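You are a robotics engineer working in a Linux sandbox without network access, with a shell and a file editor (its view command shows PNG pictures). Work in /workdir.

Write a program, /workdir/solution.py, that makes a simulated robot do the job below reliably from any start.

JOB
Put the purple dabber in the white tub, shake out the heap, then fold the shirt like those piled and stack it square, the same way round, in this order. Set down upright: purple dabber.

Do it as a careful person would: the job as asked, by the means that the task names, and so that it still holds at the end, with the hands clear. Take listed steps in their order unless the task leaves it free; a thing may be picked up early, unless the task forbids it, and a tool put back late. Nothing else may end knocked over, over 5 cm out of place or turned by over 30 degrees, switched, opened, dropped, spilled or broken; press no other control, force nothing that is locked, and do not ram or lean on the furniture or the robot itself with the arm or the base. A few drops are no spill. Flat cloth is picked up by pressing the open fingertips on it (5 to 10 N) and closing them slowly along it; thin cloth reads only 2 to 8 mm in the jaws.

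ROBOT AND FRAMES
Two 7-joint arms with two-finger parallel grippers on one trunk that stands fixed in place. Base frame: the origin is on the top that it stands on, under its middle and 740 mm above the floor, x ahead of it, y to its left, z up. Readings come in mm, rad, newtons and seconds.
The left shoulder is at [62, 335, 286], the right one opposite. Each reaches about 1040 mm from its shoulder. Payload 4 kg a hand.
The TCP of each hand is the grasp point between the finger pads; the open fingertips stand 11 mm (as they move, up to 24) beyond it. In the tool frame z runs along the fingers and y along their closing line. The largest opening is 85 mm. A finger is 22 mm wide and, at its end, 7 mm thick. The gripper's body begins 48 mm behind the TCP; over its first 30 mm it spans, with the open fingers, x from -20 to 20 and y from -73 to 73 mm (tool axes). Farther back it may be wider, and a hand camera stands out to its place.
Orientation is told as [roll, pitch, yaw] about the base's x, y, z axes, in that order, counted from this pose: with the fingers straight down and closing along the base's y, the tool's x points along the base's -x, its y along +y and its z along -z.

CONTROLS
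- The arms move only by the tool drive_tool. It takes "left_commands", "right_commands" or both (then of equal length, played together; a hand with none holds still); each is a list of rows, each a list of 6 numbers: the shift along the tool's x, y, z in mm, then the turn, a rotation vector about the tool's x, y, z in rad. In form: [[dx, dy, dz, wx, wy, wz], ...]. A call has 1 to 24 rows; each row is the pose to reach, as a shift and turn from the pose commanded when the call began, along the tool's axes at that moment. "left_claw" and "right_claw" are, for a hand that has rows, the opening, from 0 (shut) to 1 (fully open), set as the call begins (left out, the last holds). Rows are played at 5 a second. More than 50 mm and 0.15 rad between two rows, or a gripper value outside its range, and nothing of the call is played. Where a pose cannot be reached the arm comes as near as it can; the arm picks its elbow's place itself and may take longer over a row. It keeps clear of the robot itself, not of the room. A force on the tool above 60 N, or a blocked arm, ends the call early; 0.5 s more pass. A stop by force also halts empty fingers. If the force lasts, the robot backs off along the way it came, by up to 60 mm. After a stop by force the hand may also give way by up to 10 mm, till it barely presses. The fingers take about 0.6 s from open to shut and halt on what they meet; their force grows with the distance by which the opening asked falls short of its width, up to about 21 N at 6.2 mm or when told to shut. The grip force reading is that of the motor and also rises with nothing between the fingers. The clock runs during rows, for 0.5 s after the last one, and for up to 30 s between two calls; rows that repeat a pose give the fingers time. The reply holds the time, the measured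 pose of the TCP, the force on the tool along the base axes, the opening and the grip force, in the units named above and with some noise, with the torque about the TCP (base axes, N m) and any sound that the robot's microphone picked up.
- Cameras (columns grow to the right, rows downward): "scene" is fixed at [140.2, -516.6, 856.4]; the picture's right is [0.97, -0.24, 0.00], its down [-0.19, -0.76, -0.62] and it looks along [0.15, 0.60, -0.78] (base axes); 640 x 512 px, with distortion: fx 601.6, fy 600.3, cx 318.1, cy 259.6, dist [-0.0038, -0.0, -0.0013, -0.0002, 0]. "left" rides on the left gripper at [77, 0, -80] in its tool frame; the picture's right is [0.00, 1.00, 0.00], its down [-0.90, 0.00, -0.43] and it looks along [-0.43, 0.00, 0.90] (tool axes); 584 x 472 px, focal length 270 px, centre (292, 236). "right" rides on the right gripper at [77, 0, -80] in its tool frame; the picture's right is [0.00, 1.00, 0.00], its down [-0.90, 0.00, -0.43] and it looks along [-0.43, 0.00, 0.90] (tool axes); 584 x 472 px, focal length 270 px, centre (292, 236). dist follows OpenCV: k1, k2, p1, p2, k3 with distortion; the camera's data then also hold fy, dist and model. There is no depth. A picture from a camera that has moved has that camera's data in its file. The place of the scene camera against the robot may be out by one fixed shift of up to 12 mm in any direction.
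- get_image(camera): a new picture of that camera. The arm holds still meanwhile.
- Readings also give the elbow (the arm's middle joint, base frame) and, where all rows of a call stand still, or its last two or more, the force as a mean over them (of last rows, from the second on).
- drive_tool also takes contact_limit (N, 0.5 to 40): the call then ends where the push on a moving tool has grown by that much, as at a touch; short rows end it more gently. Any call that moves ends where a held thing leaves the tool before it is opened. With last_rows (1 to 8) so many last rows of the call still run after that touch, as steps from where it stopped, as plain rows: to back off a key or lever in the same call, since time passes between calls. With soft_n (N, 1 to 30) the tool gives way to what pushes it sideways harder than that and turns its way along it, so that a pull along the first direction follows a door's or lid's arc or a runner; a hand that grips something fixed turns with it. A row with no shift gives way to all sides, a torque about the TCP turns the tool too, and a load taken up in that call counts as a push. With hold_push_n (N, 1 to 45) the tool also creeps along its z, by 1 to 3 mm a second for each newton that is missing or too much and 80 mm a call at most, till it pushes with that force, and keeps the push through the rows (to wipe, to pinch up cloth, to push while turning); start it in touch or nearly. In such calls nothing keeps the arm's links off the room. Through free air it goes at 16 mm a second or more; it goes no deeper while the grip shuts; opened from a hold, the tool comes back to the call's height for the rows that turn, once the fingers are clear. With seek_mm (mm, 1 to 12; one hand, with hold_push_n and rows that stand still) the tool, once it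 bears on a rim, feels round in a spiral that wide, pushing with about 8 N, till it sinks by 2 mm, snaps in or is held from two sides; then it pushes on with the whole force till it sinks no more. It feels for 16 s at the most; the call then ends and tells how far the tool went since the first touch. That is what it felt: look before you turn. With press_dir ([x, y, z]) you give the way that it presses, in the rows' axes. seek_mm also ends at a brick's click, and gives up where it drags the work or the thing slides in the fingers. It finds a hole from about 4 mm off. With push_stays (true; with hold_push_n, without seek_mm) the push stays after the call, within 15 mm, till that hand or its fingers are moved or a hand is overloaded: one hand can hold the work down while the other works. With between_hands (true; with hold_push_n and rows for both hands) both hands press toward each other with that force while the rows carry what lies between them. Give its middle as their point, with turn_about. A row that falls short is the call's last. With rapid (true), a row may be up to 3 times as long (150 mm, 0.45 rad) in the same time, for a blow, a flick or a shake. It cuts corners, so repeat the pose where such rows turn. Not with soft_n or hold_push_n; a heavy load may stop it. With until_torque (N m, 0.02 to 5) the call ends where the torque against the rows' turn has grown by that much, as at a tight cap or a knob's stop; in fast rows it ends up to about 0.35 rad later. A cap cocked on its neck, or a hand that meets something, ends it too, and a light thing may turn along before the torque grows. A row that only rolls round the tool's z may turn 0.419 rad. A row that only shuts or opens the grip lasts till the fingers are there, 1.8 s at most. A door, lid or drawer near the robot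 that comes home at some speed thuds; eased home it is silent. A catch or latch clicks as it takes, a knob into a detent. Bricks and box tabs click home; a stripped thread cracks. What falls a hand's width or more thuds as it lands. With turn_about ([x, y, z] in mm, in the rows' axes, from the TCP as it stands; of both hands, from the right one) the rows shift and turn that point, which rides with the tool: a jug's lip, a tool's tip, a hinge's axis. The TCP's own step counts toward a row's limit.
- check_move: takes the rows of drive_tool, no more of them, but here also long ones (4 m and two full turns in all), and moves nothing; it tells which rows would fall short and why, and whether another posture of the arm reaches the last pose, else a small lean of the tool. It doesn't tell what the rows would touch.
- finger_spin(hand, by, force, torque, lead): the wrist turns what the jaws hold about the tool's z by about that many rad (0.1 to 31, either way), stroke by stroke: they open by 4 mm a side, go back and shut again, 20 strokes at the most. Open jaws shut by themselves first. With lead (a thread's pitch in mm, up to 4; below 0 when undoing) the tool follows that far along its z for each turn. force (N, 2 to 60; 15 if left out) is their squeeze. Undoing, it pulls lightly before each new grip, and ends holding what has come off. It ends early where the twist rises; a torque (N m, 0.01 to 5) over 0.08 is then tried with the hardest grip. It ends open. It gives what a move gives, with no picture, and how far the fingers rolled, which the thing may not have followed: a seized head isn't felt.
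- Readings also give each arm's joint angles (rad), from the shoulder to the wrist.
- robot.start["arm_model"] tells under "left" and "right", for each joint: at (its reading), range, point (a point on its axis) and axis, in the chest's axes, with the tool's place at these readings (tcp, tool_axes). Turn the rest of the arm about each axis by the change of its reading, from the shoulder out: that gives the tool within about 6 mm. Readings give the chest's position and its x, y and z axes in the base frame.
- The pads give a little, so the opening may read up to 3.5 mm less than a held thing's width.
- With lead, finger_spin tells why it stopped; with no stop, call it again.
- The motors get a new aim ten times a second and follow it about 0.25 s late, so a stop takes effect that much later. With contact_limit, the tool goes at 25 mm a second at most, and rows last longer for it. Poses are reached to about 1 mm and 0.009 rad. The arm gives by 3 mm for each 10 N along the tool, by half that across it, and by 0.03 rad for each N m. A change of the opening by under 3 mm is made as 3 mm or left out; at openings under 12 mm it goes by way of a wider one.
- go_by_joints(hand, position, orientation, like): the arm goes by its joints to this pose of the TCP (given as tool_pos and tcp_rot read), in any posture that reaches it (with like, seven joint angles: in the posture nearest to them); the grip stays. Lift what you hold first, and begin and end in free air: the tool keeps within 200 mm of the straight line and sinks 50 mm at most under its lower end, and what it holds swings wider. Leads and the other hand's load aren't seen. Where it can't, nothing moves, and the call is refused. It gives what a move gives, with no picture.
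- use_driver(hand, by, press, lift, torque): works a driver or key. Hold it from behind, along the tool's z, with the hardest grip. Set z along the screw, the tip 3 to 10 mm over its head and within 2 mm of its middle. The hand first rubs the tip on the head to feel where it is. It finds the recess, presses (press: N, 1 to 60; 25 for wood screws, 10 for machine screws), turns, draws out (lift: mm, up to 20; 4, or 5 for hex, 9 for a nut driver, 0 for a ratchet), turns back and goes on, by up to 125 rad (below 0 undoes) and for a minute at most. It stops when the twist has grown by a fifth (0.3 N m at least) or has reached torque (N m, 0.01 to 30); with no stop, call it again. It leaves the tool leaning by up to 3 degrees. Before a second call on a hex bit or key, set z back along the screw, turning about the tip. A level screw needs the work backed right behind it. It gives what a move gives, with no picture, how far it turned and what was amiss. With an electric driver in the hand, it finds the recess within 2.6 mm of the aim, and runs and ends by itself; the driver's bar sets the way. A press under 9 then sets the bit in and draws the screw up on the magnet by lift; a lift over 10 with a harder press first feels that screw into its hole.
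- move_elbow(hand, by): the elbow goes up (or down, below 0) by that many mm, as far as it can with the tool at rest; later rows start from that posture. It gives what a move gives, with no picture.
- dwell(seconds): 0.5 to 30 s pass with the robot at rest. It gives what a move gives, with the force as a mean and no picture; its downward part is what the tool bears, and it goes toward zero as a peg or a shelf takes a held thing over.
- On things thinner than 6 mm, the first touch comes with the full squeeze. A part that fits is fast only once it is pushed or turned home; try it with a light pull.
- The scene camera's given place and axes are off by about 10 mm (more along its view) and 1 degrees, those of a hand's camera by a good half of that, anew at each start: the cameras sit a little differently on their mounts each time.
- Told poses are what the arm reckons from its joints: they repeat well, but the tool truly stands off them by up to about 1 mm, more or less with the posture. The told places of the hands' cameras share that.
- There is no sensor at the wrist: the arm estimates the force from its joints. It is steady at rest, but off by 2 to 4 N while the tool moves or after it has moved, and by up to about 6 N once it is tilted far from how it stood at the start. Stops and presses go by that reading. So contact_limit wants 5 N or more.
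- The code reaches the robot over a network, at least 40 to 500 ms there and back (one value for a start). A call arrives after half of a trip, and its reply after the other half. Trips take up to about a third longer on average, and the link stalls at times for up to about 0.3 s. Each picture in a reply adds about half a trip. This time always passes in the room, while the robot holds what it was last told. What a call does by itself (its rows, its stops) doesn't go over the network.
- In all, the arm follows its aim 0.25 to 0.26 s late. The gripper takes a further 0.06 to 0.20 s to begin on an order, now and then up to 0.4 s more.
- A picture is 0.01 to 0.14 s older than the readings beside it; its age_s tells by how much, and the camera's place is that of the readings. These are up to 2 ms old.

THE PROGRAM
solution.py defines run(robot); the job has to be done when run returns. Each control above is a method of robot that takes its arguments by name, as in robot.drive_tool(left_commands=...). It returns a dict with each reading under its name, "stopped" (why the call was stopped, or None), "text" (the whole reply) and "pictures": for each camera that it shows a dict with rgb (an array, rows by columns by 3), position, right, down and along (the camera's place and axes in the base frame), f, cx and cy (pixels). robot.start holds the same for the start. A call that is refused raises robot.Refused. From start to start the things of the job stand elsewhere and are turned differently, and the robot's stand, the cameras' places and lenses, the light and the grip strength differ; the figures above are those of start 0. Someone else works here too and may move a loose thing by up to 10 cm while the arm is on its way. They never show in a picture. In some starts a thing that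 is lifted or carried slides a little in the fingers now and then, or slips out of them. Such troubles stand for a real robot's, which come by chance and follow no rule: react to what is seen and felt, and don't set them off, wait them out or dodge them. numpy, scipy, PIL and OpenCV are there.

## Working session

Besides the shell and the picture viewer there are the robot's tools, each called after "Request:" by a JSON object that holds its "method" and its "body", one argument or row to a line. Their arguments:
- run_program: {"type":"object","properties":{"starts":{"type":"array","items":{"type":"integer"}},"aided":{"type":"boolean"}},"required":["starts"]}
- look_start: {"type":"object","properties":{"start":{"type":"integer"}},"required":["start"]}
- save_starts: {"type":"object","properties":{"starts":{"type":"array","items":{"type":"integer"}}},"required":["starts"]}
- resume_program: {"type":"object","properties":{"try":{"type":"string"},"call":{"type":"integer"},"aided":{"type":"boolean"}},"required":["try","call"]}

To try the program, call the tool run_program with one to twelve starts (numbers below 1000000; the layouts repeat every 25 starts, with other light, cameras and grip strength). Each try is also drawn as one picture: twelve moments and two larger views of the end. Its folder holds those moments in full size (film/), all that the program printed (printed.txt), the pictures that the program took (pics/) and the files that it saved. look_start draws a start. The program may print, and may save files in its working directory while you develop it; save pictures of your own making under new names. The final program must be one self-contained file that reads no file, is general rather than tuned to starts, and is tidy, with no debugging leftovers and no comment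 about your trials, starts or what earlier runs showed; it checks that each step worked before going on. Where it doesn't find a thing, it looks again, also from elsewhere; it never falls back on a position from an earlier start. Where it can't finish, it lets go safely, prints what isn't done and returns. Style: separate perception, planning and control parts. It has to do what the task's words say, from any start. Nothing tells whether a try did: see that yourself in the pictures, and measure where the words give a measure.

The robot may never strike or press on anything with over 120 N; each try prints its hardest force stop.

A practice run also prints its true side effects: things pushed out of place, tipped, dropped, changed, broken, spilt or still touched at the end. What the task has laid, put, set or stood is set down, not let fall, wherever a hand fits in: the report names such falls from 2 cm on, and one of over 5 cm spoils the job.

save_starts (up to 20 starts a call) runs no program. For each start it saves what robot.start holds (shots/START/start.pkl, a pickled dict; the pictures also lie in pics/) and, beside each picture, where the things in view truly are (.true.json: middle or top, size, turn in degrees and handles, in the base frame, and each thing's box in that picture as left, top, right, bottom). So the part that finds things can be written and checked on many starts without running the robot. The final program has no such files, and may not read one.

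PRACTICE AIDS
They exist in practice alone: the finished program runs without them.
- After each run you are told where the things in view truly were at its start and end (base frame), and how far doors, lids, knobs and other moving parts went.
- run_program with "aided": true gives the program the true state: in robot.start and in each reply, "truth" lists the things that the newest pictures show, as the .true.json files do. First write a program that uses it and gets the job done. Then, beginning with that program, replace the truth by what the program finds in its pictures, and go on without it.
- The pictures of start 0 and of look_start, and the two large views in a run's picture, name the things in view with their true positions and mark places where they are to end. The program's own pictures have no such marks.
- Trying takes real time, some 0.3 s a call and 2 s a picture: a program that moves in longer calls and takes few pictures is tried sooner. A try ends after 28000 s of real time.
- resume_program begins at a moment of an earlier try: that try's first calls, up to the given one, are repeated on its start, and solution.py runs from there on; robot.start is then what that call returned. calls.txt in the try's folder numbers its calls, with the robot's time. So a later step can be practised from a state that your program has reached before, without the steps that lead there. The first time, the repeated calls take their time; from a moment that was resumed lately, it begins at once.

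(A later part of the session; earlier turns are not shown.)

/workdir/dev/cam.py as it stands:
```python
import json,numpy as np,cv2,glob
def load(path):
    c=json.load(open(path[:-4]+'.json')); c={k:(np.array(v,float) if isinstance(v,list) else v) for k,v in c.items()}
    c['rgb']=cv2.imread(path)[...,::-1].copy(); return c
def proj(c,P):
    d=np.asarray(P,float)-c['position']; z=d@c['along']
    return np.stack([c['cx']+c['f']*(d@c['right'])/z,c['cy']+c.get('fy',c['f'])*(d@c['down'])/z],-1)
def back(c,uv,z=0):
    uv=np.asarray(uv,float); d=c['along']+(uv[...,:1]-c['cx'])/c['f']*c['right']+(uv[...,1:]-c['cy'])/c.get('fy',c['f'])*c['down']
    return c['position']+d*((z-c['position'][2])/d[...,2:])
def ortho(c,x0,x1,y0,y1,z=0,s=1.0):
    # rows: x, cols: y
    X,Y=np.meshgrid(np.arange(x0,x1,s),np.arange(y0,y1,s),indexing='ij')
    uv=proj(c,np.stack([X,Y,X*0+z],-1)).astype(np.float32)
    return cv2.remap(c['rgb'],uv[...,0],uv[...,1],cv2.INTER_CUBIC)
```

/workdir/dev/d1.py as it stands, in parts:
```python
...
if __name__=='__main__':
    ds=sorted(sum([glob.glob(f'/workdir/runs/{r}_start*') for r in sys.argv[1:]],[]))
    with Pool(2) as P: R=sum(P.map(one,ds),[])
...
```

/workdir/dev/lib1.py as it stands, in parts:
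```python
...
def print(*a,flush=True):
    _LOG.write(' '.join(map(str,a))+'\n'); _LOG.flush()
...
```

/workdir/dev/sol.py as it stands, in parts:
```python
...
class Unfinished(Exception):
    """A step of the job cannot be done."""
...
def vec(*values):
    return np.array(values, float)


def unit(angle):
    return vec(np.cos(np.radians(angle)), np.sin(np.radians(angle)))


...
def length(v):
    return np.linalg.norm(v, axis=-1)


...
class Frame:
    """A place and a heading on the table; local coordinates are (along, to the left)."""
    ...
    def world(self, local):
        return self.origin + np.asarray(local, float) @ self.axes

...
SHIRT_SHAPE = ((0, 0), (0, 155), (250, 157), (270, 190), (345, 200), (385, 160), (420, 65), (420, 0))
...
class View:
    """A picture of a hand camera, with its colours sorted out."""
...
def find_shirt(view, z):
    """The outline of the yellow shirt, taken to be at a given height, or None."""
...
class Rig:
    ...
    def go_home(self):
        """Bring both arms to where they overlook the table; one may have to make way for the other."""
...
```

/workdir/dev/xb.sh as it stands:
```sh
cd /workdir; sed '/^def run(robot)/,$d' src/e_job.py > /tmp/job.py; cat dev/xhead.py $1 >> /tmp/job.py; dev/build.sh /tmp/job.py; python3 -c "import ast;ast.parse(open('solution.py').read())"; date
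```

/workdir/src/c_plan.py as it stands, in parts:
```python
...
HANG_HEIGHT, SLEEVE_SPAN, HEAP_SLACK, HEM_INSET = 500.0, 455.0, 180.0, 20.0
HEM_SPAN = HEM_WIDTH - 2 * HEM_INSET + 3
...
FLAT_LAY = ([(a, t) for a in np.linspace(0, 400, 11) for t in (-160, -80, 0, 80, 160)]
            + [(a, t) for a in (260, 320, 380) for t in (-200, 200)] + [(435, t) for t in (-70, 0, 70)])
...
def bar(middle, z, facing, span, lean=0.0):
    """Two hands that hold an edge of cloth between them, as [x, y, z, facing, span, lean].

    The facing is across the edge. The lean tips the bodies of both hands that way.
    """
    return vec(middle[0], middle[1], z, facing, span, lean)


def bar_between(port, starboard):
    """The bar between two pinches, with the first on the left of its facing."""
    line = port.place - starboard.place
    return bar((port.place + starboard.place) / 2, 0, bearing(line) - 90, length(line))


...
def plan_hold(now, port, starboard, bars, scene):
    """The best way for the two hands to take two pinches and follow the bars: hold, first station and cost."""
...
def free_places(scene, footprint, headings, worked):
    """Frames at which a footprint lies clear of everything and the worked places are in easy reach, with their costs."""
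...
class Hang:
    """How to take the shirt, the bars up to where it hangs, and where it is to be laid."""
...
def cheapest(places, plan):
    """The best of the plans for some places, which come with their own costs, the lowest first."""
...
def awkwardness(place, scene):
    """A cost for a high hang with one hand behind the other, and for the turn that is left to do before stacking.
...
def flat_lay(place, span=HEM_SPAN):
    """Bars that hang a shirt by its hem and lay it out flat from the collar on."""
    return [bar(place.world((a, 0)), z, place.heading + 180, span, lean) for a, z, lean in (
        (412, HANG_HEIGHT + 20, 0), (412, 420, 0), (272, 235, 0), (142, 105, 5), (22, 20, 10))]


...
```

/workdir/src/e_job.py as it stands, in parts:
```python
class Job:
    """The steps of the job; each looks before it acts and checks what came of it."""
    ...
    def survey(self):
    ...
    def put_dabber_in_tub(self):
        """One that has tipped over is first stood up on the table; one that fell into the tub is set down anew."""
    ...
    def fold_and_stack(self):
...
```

```bash
cd /workdir/dev && cat sp0.py sp1.py sp2.py seq.py; grep -n "def plan_hem_hang" -A22 ../src_v5_036/c_plan.py; ls ../runs | tail -40
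```

```text
import glob,pickle,ast,numpy as np
from multiprocessing import Pool
from cam import load
import sol
def one(d):
    fs=sorted(f for f in glob.glob(d+'/pics/*.png') if not f.split('/')[-1].startswith('000'))
    n=-1; out=[]; truth=None
    for l in open(d+'/log.txt',errors='ignore'):
        if ' get_image ' in l: n+=1
        if l.startswith('   truth'): truth=ast.literal_eval(l[9:])
        if l.startswith('hem ') and not l.startswith('hem loose'):
            v=sol.View(load(fs[n]),np.zeros(3),[]); o=sol.find_shirt(v,3)
            out.append((d[-7:-8:-1]+d[-3:],len(out),fs[n],o,truth,not l.startswith('hem None')))
    return out
if __name__=='__main__':
    with Pool(4) as p: R=sum(p.map(one,sorted(glob.glob('/workdir/runs/038_start*'))),[])
    pickle.dump(R,open('/tmp/sp.pkl','wb')); print(len(R))
import pickle,numpy as np,sol,time
from sol import *
R=pickle.load(open('/tmp/sp.pkl','rb')); rows=[]
for name,j,f,o,t,hem in R:
    t0=time.time(); fr=find_spread(o)
    if fr is None: continue
    c=np.array(t['own_corners'])[:,:2]; h=bearing(np.array(t['neck'])[:2]-c[:2].mean(0))
    rows.append((fr.misfit,fr.rival,name,j,o.area/1000,wrap(fr.heading-h),length(fr.origin-c[:2].mean(0)),t['lies_open'],hem,o.roof is not None,time.time()-t0))
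for r in sorted(rows): print('%.1f %.1f %s %2d a=%.0f dh=%4.0f d=%3.0f open=%.2f hem=%d roof=%d %.2fs'%r)
import pickle,numpy as np,sol,time,re,cv2
from sol import *
from cam import load; from montage import *
from multiprocessing import Pool
R=pickle.load(open('/tmp/sp.pkl','rb'))
def scene_of(f):
    d=f.rsplit('/',2)[0]; L=open(d+'/log.txt',errors='ignore').read()
    num=lambda s:[float(x) for x in re.findall(r'-?\d+\.?\d*',s.replace('float64',''))]
    tub=num([l for l in L.split('\n') if 'find_tub' in l and 'Block' in l][0].split('->')[1]); pile=num([l for l in L.split('\n') if 'find_pile' in l and 'Block' in l][0].split('->')[1])
    import glob
    fs=sorted(g for g in glob.glob(d+'/pics/*.png') if not g.split('/')[-1].startswith('000'))[:2]
    return Scene(find_table([View(load(g),np.zeros(3),[]) for g in fs]),Block(Frame(vec(*tub[:2]),tub[2]),(115,115),40),None,Block(Frame(vec(*pile[:2]),pile[2]),(229,189),46))
def one(r):
    name,j,f,o,t,hem=r; fr=find_spread(o)
    if fr is None: return
    sc=scene_of(f); p=shoulder_pinches(o,fr,sc)
    if p is None: return f'{name} {j} no pinches',None
    t0=time.time(); h=plan_corner_hang(HOME,p,0,sc)
    v=View(load(f),np.zeros(3),[]); im=v.rgb.copy()
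    for q,c in zip(p,((255,0,0),(0,0,255))): cv2.line(im,*[tuple(int(x) for x in v.project(at_height(q.place+s*unit(q.jaws),3))) for s in (-21,21)],c,3)
    return f'{name} {j} a={o.area/1000:.0f} heading {fr.heading} roof {o.roof is not None} span {bar_between(*p)[4]:.0f} -> cost {h.cost:.0f} lay {h.place.origin} {wrap(h.place.heading):.0f} {time.time()-t0:.1f}s', lab(cv2.resize(im[:300,92:492],None,fx=.62,fy=.62),f'{name[1:]} {j}')
if __name__=='__main__':
    with Pool(4) as p: out=[x for x in p.map(one,R) if x]
    print('\n'.join(x[0] for x in out)); save('/workdir/viz/s.png',mont([x[1] for x in out if x[1] is not None],8))
import sys,glob,re
from cam import *; from montage import *
# seq.py RUN_startN:from:to ... : the shirt pictures that decisions were made on, seen from above
ims=[]
for a in sys.argv[1:]:
    r,i0,i1=a.split(':'); d='/workdir/runs/'+r
    fs=sorted(f for f in glob.glob(d+'/pics/*.png') if not f.split('/')[-1].startswith('000'))
    L=open(d+'/log.txt',errors='ignore').read().split('\n'); n=-1; items=[]
    for l in L:
        if ' get_image ' in l: n+=1
        if l.startswith('hem ') and not l.startswith('hem loose'): items.append([n,'H' if not l.startswith('hem None') else '-'])
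        if l.startswith('hem loose') and 'None' not in l: items[-1][1]+='L'
        if 'plan_corner_hang' in l: items[-1][1]+=' corner'
        if 'plan_hem_hang' in l: items[-1][1]+=' hem'
    for j,(n,t) in list(enumerate(items))[int(i0):int(i1)]:
        im=load(fs[n])['rgb']; ims.append(lab(np.ascontiguousarray(im[:300,92:492]),f'{r[-3:]} {j} {t}'))
save('/workdir/viz/s.png',mont(ims,min(5,len(ims))))
455:def plan_hem_hang(now, pinches, turn_over, scene):
456-    """Take the shirt by its hem and lay it flat, either side up, where the hands can take it again at its waist."""
457-    inward = -unit(bar_between(*pinches)[3])
458-    pinches = pinches[::-1] if turn_over else pinches
459-    start = bar_between(*pinches)
460-    span = min(start[4], HEM_SPAN)
461-
462-    def plan(place):
463-        lay = flat_lay(place, span)
464-        way = [start, *[bar(start[:2] + back * inward, z, start[3], span) for back, z in ((30, 60), (170, HANG_HEIGHT))], lay[0]]
465-        hold, station, effort = plan_hold(now, *pinches, way[2:] + lay[2::2], scene)
466-        effort += plan_hold(now, *waist_pinches(place, SHIRT_LENGTH / 2, (-HEM_WIDTH / 2, HEM_WIDTH / 2)), [], scene)[2]
467-        return Hang(effort + awkwardness(place, scene), hold, station, way, place)
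468-
469-    return cheapest(free_places(scene, FLAT_LAY, range(-180, 180, 10), [(20, 0), (200, 0), (410, 0)]), plan)
470-
471-
472-def plan_put_down(now, hand, scene):
473-    """Stations at which one hand lifts the shirt clear and draws it out on the free table."""
474-    k = HANDS.index(hand)
475-    options = []
476-    for cost, place in free_places(scene, FLAT_LAY, ACROSS_THE_FRONT, [(20, 0), (410, 0)])[:4]:
477-        way = [now[k], lifted(now[k], HANG_HEIGHT + 60)]
035_start142
035_start143
035_start144
035_start149
036_start162
036_start163
036_start164
036_start165
036_start166
036_start167
036_start168
036_start169
036_start170
036_start171
036_start173
036_start174
037_start125
037_start126
037_start127
037_start128
037_start130
037_start131
037_start133
037_start135
037_start137
037_start139
037_start142
037_start149
038_start120
038_start123
038_start135
038_start137
038_start138
038_start139
038_start140
038_start141
038_start142
038_start143
038_start144
038_start149
```

```bash
cd /workdir/dev && cat > sp3.py <<'E'
import glob,numpy as np
from multiprocessing import Pool
from cam import load
import sol
from sol import *
def misfit(outline):
    half = np.vstack([np.linspace(a, b, int(length(np.subtract(b, a)) / 15)) for a, b in zip(SHIRT_SHAPE, SHIRT_SHAPE[1:])])
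    shape, edge = np.vstack([half, half * vec(1, -1)]), spatial.cKDTree(outline.points)
    options = []
    for heading in range(-180, 180, 6):
        frame = Frame(outline.points.mean(0) - shape[:, 0].mean() * unit(heading), heading)
        for _ in range(6):
            gaps, nearest = edge.query(frame.world(shape))
            frame.origin = frame.origin + np.average(outline.points[nearest] - frame.world(shape), 0, 1 / (gaps + 10))
        options.append(gaps.mean())
    return min(options)
def one(d):
    fs=sorted(f for f in glob.glob(d+'/pics/*.png') if not f.split('/')[-1].startswith('000'))
    n=-1; out=[]
    try:
      for l in open(d+'/log.txt',errors='ignore'):
        if ' get_image ' in l: n+=1
        if l.startswith('hem ') and not l.startswith('hem loose'):
            v=sol.View(load(fs[n]),np.zeros(3),[]); o=sol.find_shirt(v,3)
            out.append(f"{misfit(o):.0f}{'R' if o.roof is not None else '-'}{'h' if not l.startswith('hem None') else ' '}")
    except Exception as e: out.append(repr(e))
    return d.split('/')[-1]+' '+' '.join(out)
if __name__=='__main__':
    ds=sorted(d for r in ('030','031','032','033','034','035','036') for d in glob.glob(f'/workdir/runs/{r}_start*'))
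    with Pool(4) as p: print('\n'.join(p.map(one,ds)))
E
cat sol.py | head; timeout 500 python3 sp3.py
```

```text
"""Put the purple dabber in the tub, shake out the shirt, fold it and stack it on the pile.

The file has four parts: geometry, perception, planning and control.
Lengths are in mm, angles in degrees, and places in the base frame.
"""
import itertools
from contextlib import suppress
from dataclasses import dataclass

import cv2
030_start1 110-h 39-h
030_start13 110-h 42-h 67Rh
030_start16 109-h 37-h
030_start2 112-h 49-h
030_start5 106-h 41-h
030_start7 109-h 42-h
031_start104 109-h 42-h
031_start107 108-h 40-h
031_start109 109-h 41-h
031_start110 109-h 80-h 53-h 44-h 59-h 46-h
031_start112 112-h 46-h
031_start113 109-h 40-h
031_start114 107-h 39-h
031_start116 107-h 35-h
031_start120 111-h 45-h
031_start121 113-h 44-h
031_start122 111-h 46-h
031_start123 108-h 46-h
032_start100 109-h 34-h 73Rh 90-h 75-h 52-h 68Rh 74Rh 74-h 72-h 41-h 47-h 41-h
032_start101 111-h 35-h 67Rh 71Rh 68Rh 63Rh 73-h 102-h 27-h 35-h 23Rh 80-h 81Rh 57Rh 45-h 34Rh 48-h 38-h
032_start102 112-h 41-h 71Rh 87-h 83-h 49-h 23-h 24Rh 35-h 47-h 47-h 54-h 27Rh 28Rh 19Rh
032_start103 113-h 40-h 74Rh 86-h 124-h 80-h 76-h 78-h 98-h 78-h 54-h 73-h 60-h 80-h 73-h 55-h 40Rh 15Rh 21Rh 90-h 72-h 74-h 35Rh 58-h 24Rh 38-h 36Rh 42Rh 35Rh 39-h 59-h 67-h 35-h 56Rh
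032_start105 110-h 41-h 72-h 54-h 35-h 50-h 36-h 55-h 80-h 37-h 35-h 56-h 33-h 80-h 50-h 68Rh 67-h 67-h 54-h 71-h 24-h 57-h 80-h 19-h 57-h 69-h 79-h 24-h 30-h
032_start106 111-h 77-h 73-h 36-h 33-h 89-h 42-h 73Rh 90-h 92-h 106-h 92-h 30Rh 26Rh 44-h 63Rh 46-h 35-h 56-h 14-h 50-h 12-h 88-h
032_start108 106-h 35-h 60Rh 73-h 63-h 18Rh 25Rh 32-h 36-h 35-h 32Rh 6Rh
032_start111 111-h 47-h 70Rh 78-h 90-h 22Rh 18Rh 28-h 50-h 35-h 37-h
032_start115 
032_start117 111-h 42-h 81-h 82Rh 99-h 109-h 72Rh 51Rh 59-h 79-h 69-h 63-h 74-h 68-h 81-h 54-h 40-h
032_start118 114-h 42-h 71Rh 85-h 89-h 77-h 40Rh
032_start119 110-h 38-h 67Rh 88-h 64-h 88-h 41-h 45-h 21-h 32-h 59-h 46Rh 53Rh 63-h 42-h
033_start125 
033_start126 
033_start127 
033_start128 
033_start129 
033_start130 
033_start131 
033_start132 
033_start133 
033_start134 
033_start135 
033_start136 
034_start125 
034_start127 
034_start128 
034_start130 
034_start131 
034_start135 
034_start137 
034_start138 
034_start139 
034_start140 
034_start141 
034_start149 
035_start125 
035_start127 
035_start128 
035_start130 
035_start131 
035_start135 
035_start137 
035_start138 
035_start142 
035_start143 
035_start144 
035_start149 
036_start162 110-h 42-h 75Rh 84Rh 62-h 26Rh 10Rh
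036_start163 110-h 37-h
036_start164 114-h 53-h
036_start165 111-h 41-h
036_start166 112-h 42-h
036_start167 113-h 39-h
036_start168 110-h 39-h
036_start169 111-h 35-h
036_start170 109-h 44-h
036_start171 108-h 42-h
036_start173 112-h 42-h
036_start174 108-h 39-h
```

```bash
cd /workdir && cat > dev/x8.py <<'E'


def run(robot):
    global plan_hem_hang, plan_corner_hang
    job = Job(robot); rig, scene = job.rig, job.scene
    job.survey(); job.put_dabber_in_tub()
    armed, planner, corner_planner, count = [True], plan_hem_hang, plan_corner_hang, [0]

    def spend():
        count[0] += 1
        if count[0] > 7: raise Unfinished('test budget')

    def corner(*a):
        spend(); return corner_planner(*a)

    def turned(now, pinches, scene):
        spend()
        if not armed[0]: return planner(now, pinches, scene)
        armed[0] = False
        log('trouble FORCED print down')
        inward = -unit(bar_between(*pinches)[3]); pinches = pinches[::-1]
        start = bar_between(*pinches); span = min(start[4], HEM_SPAN)

        def plan(place):
            lay = flat_lay(place, span)
            way = [start, *[bar(start[:2] + back * inward, z, start[3], span) for back, z in ((30, 60), (170, HANG_HEIGHT))], lay[0]]
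            hold, station, effort = plan_hold(now, *pinches, way[2:] + lay[2::2], scene)
            return Hang(effort + awkwardness(place, scene), hold, station, way, place)
        return cheapest(free_places(scene, FLAT_LAY, range(-180, 180, 10), [(20, 0), (200, 0), (410, 0)]), plan)

    plan_hem_hang, plan_corner_hang = turned, corner
    try: job.fold_and_stack()
    except Unfinished as e: log('trouble final', e)
    rig.go_home()
E
bash dev/xb.sh dev/x8.py
```

```text
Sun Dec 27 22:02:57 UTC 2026
```

Request:
{"method": "run_program", "body": {
  "starts": [137,138,139,141,144,149],
  "aided": true
}}

```text
start 137: the program ran to its end; ended at 350 s after 144 calls; force stops 0; side effects: none; picture: runs/039_start137/film.png
truly, at the start (base frame, mm): purple dabber middle [414.0, 108.0, 25.0], turned 115.0 degrees; dabber tub top [415.0, -404.0, 4.0], turned 92.0 degrees; yellow painting shirt middle [257.0, -283.0, 32.0], its own corners (two of the hem, then the upper outer ends) [[257.0, -234.0, 1.0], [277.0, -296.0, 1.0], [302.0, -359.0, 1.0], [199.0, -239.0, 1.0]], the middle of its top edge [277.0, -319.0, 34.0], 19% lying open; white tub middle [415.0, -404.0, 20.0], turned 92.0 degrees; orange dabber middle [383.0, -374.0, 29.0], turned 92.0 degrees
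truly, at the end (base frame, mm): purple dabber middle [425.0, -411.0, 29.0], turned 87.0 degrees; dabber tub top [415.0, -404.0, 4.0], turned 92.0 degrees; yellow painting shirt middle [310.0, 321.0, 58.0], its own corners (two of the hem, then the upper outer ends) [[239.0, 296.0, 47.0], [221.0, 328.0, 47.0], [293.0, 287.0, 68.0], [295.0, 292.0, 55.0]], the middle of its top edge [195.0, 294.0, 62.0], 28% lying open; folded blue painting shirt middle [308.0, 315.0, 35.0], turned 103.0 degrees; orange dabber middle [383.0, -374.0, 29.0], turned 92.0 degrees; folded red painting shirt middle [301.0, 307.0, 14.0], turned 102.0 degrees; white tub middle [415.0, -404.0, 20.0], turned 92.0 degrees; shirt tray middle [305.0, 313.0, 7.0], turned 102.0 degrees

start 138: the program ran to its end; ended at 371 s after 153 calls; force stops 0; side effects: none; picture: runs/039_start138/film.png
truly, at the start (base frame, mm): purple dabber middle [451.0, 278.0, 25.0], turned 86.0 degrees; dabber tub top [445.0, -89.0, 4.0], turned 74.0 degrees; yellow painting shirt middle [220.0, -171.0, 32.0], its own corners (two of the hem, then the upper outer ends) [[231.0, -124.0, 1.0], [237.0, -189.0, 1.0], [248.0, -255.0, 1.0], [173.0, -116.0, 1.0]], the middle of its top edge [233.0, -211.0, 34.0], 19% lying open; white tub middle [445.0, -89.0, 20.0], turned 74.0 degrees; orange dabber middle [424.0, -50.0, 29.0], turned 74.0 degrees; folded blue painting shirt middle [334.0, 460.0, 35.0], turned 79.0 degrees
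truly, at the end (base frame, mm): purple dabber middle [456.0, -112.0, 29.0], turned 85.0 degrees; dabber tub top [450.0, -100.0, 4.0], turned 75.0 degrees; yellow painting shirt middle [341.0, 455.0, 56.0], its own corners (two of the hem, then the upper outer ends) [[237.0, 446.0, 47.0], [269.0, 489.0, 47.0], [322.0, 454.0, 47.0], [338.0, 495.0, 60.0]], the middle of its top edge [229.0, 457.0, 55.0], 30% lying open; folded blue painting shirt middle [334.0, 460.0, 35.0], turned 79.0 degrees; folded red painting shirt middle [328.0, 466.0, 14.0], turned 78.0 degrees

start 139: the program ran to its end; ended at 458 s after 201 calls; force stops 0; side effects: none; picture: runs/039_start139/film.png
truly, at the start (base frame, mm): purple dabber middle [346.0, 246.0, 25.0], turned 56.0 degrees; dabber tub top [329.0, -282.0, 4.0], turned 59.0 degrees; yellow painting shirt middle [106.0, -153.0, 32.0], its own corners (two of the hem, then the upper outer ends) [[105.0, -104.0, 1.0], [127.0, -166.0, 1.0], [153.0, -228.0, 1.0], [47.0, -110.0, 1.0]], the middle of its top edge [127.0, -189.0, 34.0], 19% lying open; white tub middle [329.0, -282.0, 20.0], turned 59.0 degrees; orange dabber middle [319.0, -240.0, 29.0], turned 59.0 degrees; folded blue painting shirt middle [282.0, 446.0, 35.0], turned 84.0 degrees
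truly, at the end (base frame, mm): purple dabber middle [331.0, -300.0, 29.0], turned 24.0 degrees; dabber tub top [329.0, -282.0, 4.0], turned 59.0 degrees; yellow painting shirt middle [288.0, -30.0, 13.0], its own corners (two of the hem, then the upper outer ends) [[458.0, 128.0, 12.0], [143.0, 161.0, 2.0], [94.0, -142.0, 5.0], [395.0, -110.0, 8.0]], the middle of its top edge [287.0, -102.0, 2.0], 59% lying open; orange dabber middle [319.0, -240.0, 29.0], turned 59.0 degrees; white tub middle [329.0, -282.0, 20.0], turned 59.0 degrees; folded blue painting shirt middle [282.0, 446.0, 35.0], turned 84.0 degrees; folded red painting shirt middle [276.0, 451.0, 14.0], turned 83.0 degrees

start 141: the program ran to its end; ended at 371 s after 149 calls; force stops 0; side effects: none; picture: runs/039_start141/film.png
truly, at the start (base frame, mm): purple dabber middle [442.0, 209.0, 25.0], turned 50.0 degrees; dabber tub top [479.0, -259.0, 4.0], turned 93.0 degrees; yellow painting shirt middle [218.0, -165.0, 32.0], its own corners (two of the hem, then the upper outer ends) [[215.0, -116.0, 1.0], [239.0, -177.0, 1.0], [267.0, -238.0, 1.0], [157.0, -125.0, 1.0]], the middle of its top edge [241.0, -200.0, 34.0], 19% lying open; orange dabber middle [447.0, -230.0, 29.0], turned 93.0 degrees; white tub middle [479.0, -259.0, 20.0], turned 93.0 degrees; folded blue painting shirt middle [382.0, 431.0, 35.0], turned 87.0 degrees; folded red painting shirt middle [375.0, 433.0, 14.0], turned 86.0 degrees; shirt tray middle [379.0, 429.0, 7.0], turned 87.0 degrees
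truly, at the end (base frame, mm): purple dabber middle [489.0, -268.0, 29.0], turned 26.0 degrees; dabber tub top [479.0, -259.0, 4.0], turned 93.0 degrees; yellow painting shirt middle [394.0, 429.0, 57.0], its own corners (two of the hem, then the upper outer ends) [[309.0, 417.0, 49.0], [324.0, 454.0, 47.0], [372.0, 422.0, 47.0], [381.0, 462.0, 57.0]], the middle of its top edge [283.0, 418.0, 55.0], 29% lying open; orange dabber middle [447.0, -230.0, 29.0], turned 93.0 degrees; folded blue painting shirt middle [382.0, 431.0, 35.0], turned 87.0 degrees; white tub middle [479.0, -259.0, 20.0], turned 93.0 degrees; folded red painting shirt middle [375.0, 433.0, 14.0], turned 86.0 degrees; shirt tray middle [379.0, 429.0, 7.0], turned 87.0 degrees

start 144: the program ran to its end; ended at 408 s after 201 calls; force stops 0; side effects: none; picture: runs/039_start144/film.png
truly, at the start (base frame, mm): purple dabber middle [426.0, 208.0, 25.0], turned 71.0 degrees; dabber tub top [441.0, -332.0, 4.0], turned 56.0 degrees; yellow painting shirt middle [187.0, -201.0, 32.0], its own corners (two of the hem, then the upper outer ends) [[191.0, -152.0, 1.0], [206.0, -216.0, 1.0], [227.0, -279.0, 1.0], [132.0, -153.0, 1.0]], the middle of its top edge [205.0, -238.0, 34.0], 19% lying open; orange dabber middle [433.0, -289.0, 29.0], turned 56.0 degrees; white tub middle [441.0, -332.0, 20.0], turned 56.0 degrees
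truly, at the end (base frame, mm): purple dabber middle [440.0, -343.0, 29.0], turned 36.0 degrees; dabber tub top [441.0, -332.0, 4.0], turned 56.0 degrees; yellow painting shirt middle [358.0, 36.0, 11.0], its own corners (two of the hem, then the upper outer ends) [[516.0, 94.0, 25.0], [496.0, -3.0, 16.0], [288.0, -77.0, 1.0], [245.0, 197.0, 5.0]], the middle of its top edge [205.0, 17.0, 11.0], 55% lying open; orange dabber middle [433.0, -289.0, 29.0], turned 56.0 degrees; white tub middle [441.0, -332.0, 20.0], turned 56.0 degrees; folded blue painting shirt middle [322.0, 417.0, 35.0], turned 91.0 degrees; folded red painting shirt middle [315.0, 416.0, 14.0], turned 90.0 degrees; shirt tray middle [319.0, 416.0, 7.0], turned 90.0 degrees

start 149: the program ran to its end; ended at 386 s after 147 calls; force stops 0; side effects: none; picture: runs/039_start149/film.png
truly, at the start (base frame, mm): purple dabber middle [435.0, 268.0, 25.0], turned 118.0 degrees; dabber tub top [432.0, -250.0, 4.0], turned 96.0 degrees; yellow painting shirt middle [242.0, -34.0, 32.0], its own corners (two of the hem, then the upper outer ends) [[254.0, 13.0, 1.0], [259.0, -52.0, 1.0], [268.0, -118.0, 1.0], [196.0, 22.0, 1.0]], the middle of its top edge [254.0, -74.0, 34.0], 19% lying open; white tub middle [432.0, -250.0, 20.0], turned 96.0 degrees; orange dabber middle [397.0, -222.0, 29.0], turned 96.0 degrees; folded blue painting shirt middle [337.0, 463.0, 35.0], turned 102.0 degrees; folded red painting shirt middle [330.0, 455.0, 14.0], turned 101.0 degrees
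truly, at the end (base frame, mm): purple dabber middle [447.0, -260.0, 29.0], turned 94.0 degrees; dabber tub top [432.0, -250.0, 4.0], turned 96.0 degrees; yellow painting shirt middle [335.0, 463.0, 57.0], its own corners (two of the hem, then the upper outer ends) [[251.0, 413.0, 47.0], [262.0, 474.0, 47.0], [303.0, 455.0, 47.0], [316.0, 503.0, 62.0]], the middle of its top edge [226.0, 420.0, 45.0], 31% lying open; orange dabber middle [397.0, -222.0, 29.0], turned 96.0 degrees; white tub middle [432.0, -250.0, 20.0], turned 96.0 degrees; folded blue painting shirt middle [337.0, 463.0, 35.0], turned 102.0 degrees
```

```bash
cd /workdir && bash dev/build.sh src/e_job.py nolog; cd dev; for s in 137 138 139 141 144 149; do echo == $s; grep -E "^(hem|trouble|packet_error|  plan_(corner|hem|half))" ../runs/039_start$s/log.txt | cut -c1-210; done; python3 seq.py 039_start139:0:10 039_start144:0:10
```

```text
== 137
hem None roof None area 28259.592610150576
hem loose None
  plan_corner_hang 3.6s -> 3.3 Hold(side=1, turns=array([-180., -239.])) Frame(origin=array([ 170., -150.]), heading=np.float64(15.0)) 
hem (Frame(origin=array([ 246., -117.]), heading=np.float64(13.169834517913984)), np.float64(280.7652054132337)) roof None area 80764.1946451319
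trouble FORCED print down
hem (Frame(origin=array([332., 148.]), heading=np.float64(-89.05780502647656)), np.float64(304.6186877072512)) roof None area 114338.25026893552
hem loose SHOULDERS [Pinch(place=array([ 139., -142.]), jaws=np.float64(-50.0)), Pinch(place=array([ 508., -149.]), jaws=np.float64(50.0))]
  plan_corner_hang 4.2s -> 2.8 Hold(side=1, turns=array([-139., -219.])) Frame(origin=array([ 170., -150.]), heading=np.float64(15.0)) 
hem (Frame(origin=array([ 225., -126.]), heading=np.float64(14.89242767470519)), np.float64(286.0982337904737)) roof None area 81360.76748093074
  plan_hem_hang 4.6s -> 4.6 Hold(side=-1, turns=array([-225., -135.])) Frame(origin=array([100., -30.]), heading=0) 
  plan_half_fold 15.4s -> 7.4 Hold(side=-1, turns=array([-180., -180.])) Frame(origin=array([ 290., -120.]), heading=75) 
packet_error -10.252595496777431
== 138
hem None roof None area 28127.394301729044
hem loose None
  plan_corner_hang 1.1s -> 8.3 Hold(side=1, turns=array([-179.,  -46.])) Frame(origin=array([200., 250.]), heading=np.float64(-60.0)) 
hem (Frame(origin=array([251., 174.]), heading=np.float64(-60.50463431142441)), np.float64(291.43435031358354)) roof None area 79259.15390208944
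trouble FORCED print down
hem (Frame(origin=array([475., 191.]), heading=np.float64(209.8985213603557)), np.float64(316.92015676505)) roof None area 123415.54100833867
hem loose SHOULDERS None
  plan_corner_hang 1.8s -> 11.1 Hold(side=1, turns=array([-53.,  23.])) Frame(origin=array([200., 250.]), heading=np.float64(-60.0)) 
hem (Frame(origin=array([282., 193.]), heading=np.float64(-65.71874685550236)), np.float64(281.91741588115605)) roof None area 81628.16685826285
  plan_hem_hang 4.1s -> 45.0 Hold(side=-1, turns=array([-45.,  45.])) Frame(origin=array([130., -40.]), heading=40) 
  plan_half_fold 14.9s -> 16.8 Hold(side=-1, turns=array([-180.,    0.])) Frame(origin=array([290.,  10.]), heading=90) 
packet_error -5.227856710970343
== 139
hem None roof None area 28242.063970250754
hem loose None
  plan_corner_hang 1.9s -> 21.2 Hold(side=1, turns=array([-182.,  -48.])) Frame(origin=array([ 270., -120.]), heading=np.float64(90.0)) 
hem (Frame(origin=array([261., -32.]), heading=np.float64(89.7740921873562)), np.float64(295.9260262450316)) roof None area 76475.7921654395
trouble FORCED print down
hem (Frame(origin=array([195., 222.]), heading=np.float64(-80.83415193685701)), np.float64(318.14595450369615)) roof None area 121003.37661242792
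hem loose SHOULDERS [Pinch(place=array([ 62., -87.]), jaws=np.float64(-38.0)), Pinch(place=array([447.,  -4.]), jaws=np.float64(62.0))]
  plan_corner_hang 1.6s -> 2.9 Hold(side=-1, turns=array([-40.,  40.])) Frame(origin=array([460.,  30.]), heading=np.float64(-180.0)) 
hem (Frame(origin=array([399.,  28.]), heading=np.float64(181.21210271646189)), np.float64(305.1398399216931)) roof None area 84193.48630509118
  plan_hem_hang 2.1s -> 19.5 Hold(side=1, turns=array([-135.,  -45.])) Frame(origin=array([ 250., -170.]), heading=90) 
  plan_half_fold 13.3s -> 12.3 Hold(side=1, turns=array([0., 0.])) Frame(origin=array([400., -10.]), heading=165) 
packet_error 49.23791269463268
trouble the shirt does not lie neatly on the pile
hem None roof None area 26122.629522751784
hem loose None
  plan_corner_hang 2.4s -> 23.5 Hold(side=1, turns=array([-187., -163.])) Frame(origin=array([ 270., -120.]), heading=np.float64(90.0)) 
hem None roof None area 33689.70160685963
hem loose None
  plan_corner_hang 2.7s -> 15.2 Hold(side=1, turns=array([-229., -213.])) Frame(origin=array([ 270., -120.]), heading=np.float64(90.0)) 
trouble stopped in row 3 (left hand): the held thing left the tool; the commanded pose is now the measured one
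hem (Frame(origin=array([242.,  81.]), heading=np.float64(77.5196233831362)), np.float64(276.2701544121853)) roof None area 38911.88371711914
  plan_hem_hang 4.0s -> 21.5 Hold(side=1, turns=array([ 45., -45.])) Frame(origin=array([ 250., -170.]), heading=90) 
hem None roof [281. -58.] area 85119.67981111584
trouble final test budget
== 141
hem None roof None area 27985.295617950615
hem loose None
  plan_corner_hang 2.4s -> 2.8 Hold(side=1, turns=array([-182.,  -47.])) Frame(origin=array([170., 100.]), heading=np.float64(-15.0)) 
hem (Frame(origin=array([257.,  78.]), heading=np.float64(-15.626264114254582)), np.float64(300.4528740049896)) roof None area 80968.13305570932
trouble FORCED print down
hem (Frame(origin=array([535.,   6.]), heading=np.float64(180.77367936825914)), np.float64(319.5122231787265)) roof None area 124605.23319256812
hem loose SHOULDERS [Pinch(place=array([259., 212.]), jaws=np.float64(-140.0)), Pinch(place=array([ 271., -225.]), jaws=np.float64(-40.0))]
  plan_corner_hang 3.0s -> 2.4 Hold(side=1, turns=array([-142.,  -42.])) Frame(origin=array([170., 100.]), heading=np.float64(-15.0)) 
hem (Frame(origin=array([237., 109.]), heading=np.float64(-22.38690315493342)), np.float64(298.52697731250385)) roof None area 90126.25395768901
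  plan_hem_hang 4.8s -> 5.3 Hold(side=-1, turns=array([-225., -135.])) Frame(origin=array([100.,  50.]), heading=0) 
  plan_half_fold 16.5s -> 8.2 Hold(side=-1, turns=array([-180.,    0.])) Frame(origin=array([290., 100.]), heading=-75) 
packet_error -7.9240276079845415
== 144
hem None roof None area 27636.318472884188
hem loose None
  plan_corner_hang 2.8s -> 3.9 Hold(side=1, turns=array([-180.,  -54.])) Frame(origin=array([170.,  60.]), heading=np.float64(-15.0)) 
trouble stopped in row 1 (left hand): the held thing left the tool; the commanded pose is now the measured one
hem None roof None area 45193.86859973563
hem loose None
  plan_corner_hang 3.1s -> 2.7 Hold(side=1, turns=array([-94., -15.])) Frame(origin=array([170.,  60.]), heading=np.float64(-15.0)) 
hem None roof None area 48543.68606068277
hem loose None
  plan_corner_hang 4.0s -> 2.1 Hold(side=1, turns=array([  3., -28.])) Frame(origin=array([170.,  60.]), heading=np.float64(-15.0)) 
hem None roof None area 89037.7801113087
hem loose None
  plan_corner_hang 3.8s -> 2.2 Hold(side=1, turns=array([ -30., -124.])) Frame(origin=array([170.,  60.]), heading=np.float64(-15.0)) 
hem None roof None area 55241.39375940071
hem loose None
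  plan_corner_hang 2.9s -> 2.1 Hold(side=1, turns=array([  23., -151.])) Frame(origin=array([170.,  60.]), heading=np.float64(-15.0)) 
hem None roof None area 49372.701070627765
hem loose None
  plan_corner_hang 3.0s -> 2.5 Hold(side=1, turns=array([-133.,   -5.])) Frame(origin=array([170.,  60.]), heading=np.float64(-15.0)) 
hem None roof [ 385. -101.] area 72824.77896656949
hem loose (Frame(origin=array([445., 168.]), heading=np.float64(254.92242443883586)), np.float64(176.7287961348271))
trouble FORCED print down
hem None roof None area 80582.69204955673
trouble final test budget
== 149
hem None roof None area 27852.304003819187
hem loose None
  plan_corner_hang 2.3s -> 1.8 Hold(side=1, turns=array([-183.,  -45.])) Frame(origin=array([170., 120.]), heading=np.float64(-15.0)) 
hem (Frame(origin=array([237., 127.]), heading=np.float64(-19.395359211168326)), np.float64(296.4232503735677)) roof None area 86699.62579359666
trouble FORCED print down
hem (Frame(origin=array([528.,  38.]), heading=np.float64(181.0013488228352)), np.float64(304.97157528299664)) roof None area 126987.91926364577
hem loose SHOULDERS [Pinch(place=array([251., 252.]), jaws=np.float64(-140.0)), Pinch(place=array([ 249., -190.]), jaws=np.float64(-40.0))]
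  plan_corner_hang 2.9s -> 2.1 Hold(side=1, turns=array([-140.,  -40.])) Frame(origin=array([170., 120.]), heading=np.float64(-15.0)) 
hem (Frame(origin=array([222., 114.]), heading=np.float64(-17.078099565446237)), np.float64(306.3909278200655)) roof None area 88890.39060456475
  plan_hem_hang 5.0s -> 5.6 Hold(side=-1, turns=array([-225.,   45.])) Frame(origin=array([100.,  60.]), heading=0) 
  plan_half_fold 15.5s -> 7.0 Hold(side=-1, turns=array([-180.,    0.])) Frame(origin=array([290., 100.]), heading=-75) 
packet_error -7.864577385420944
```

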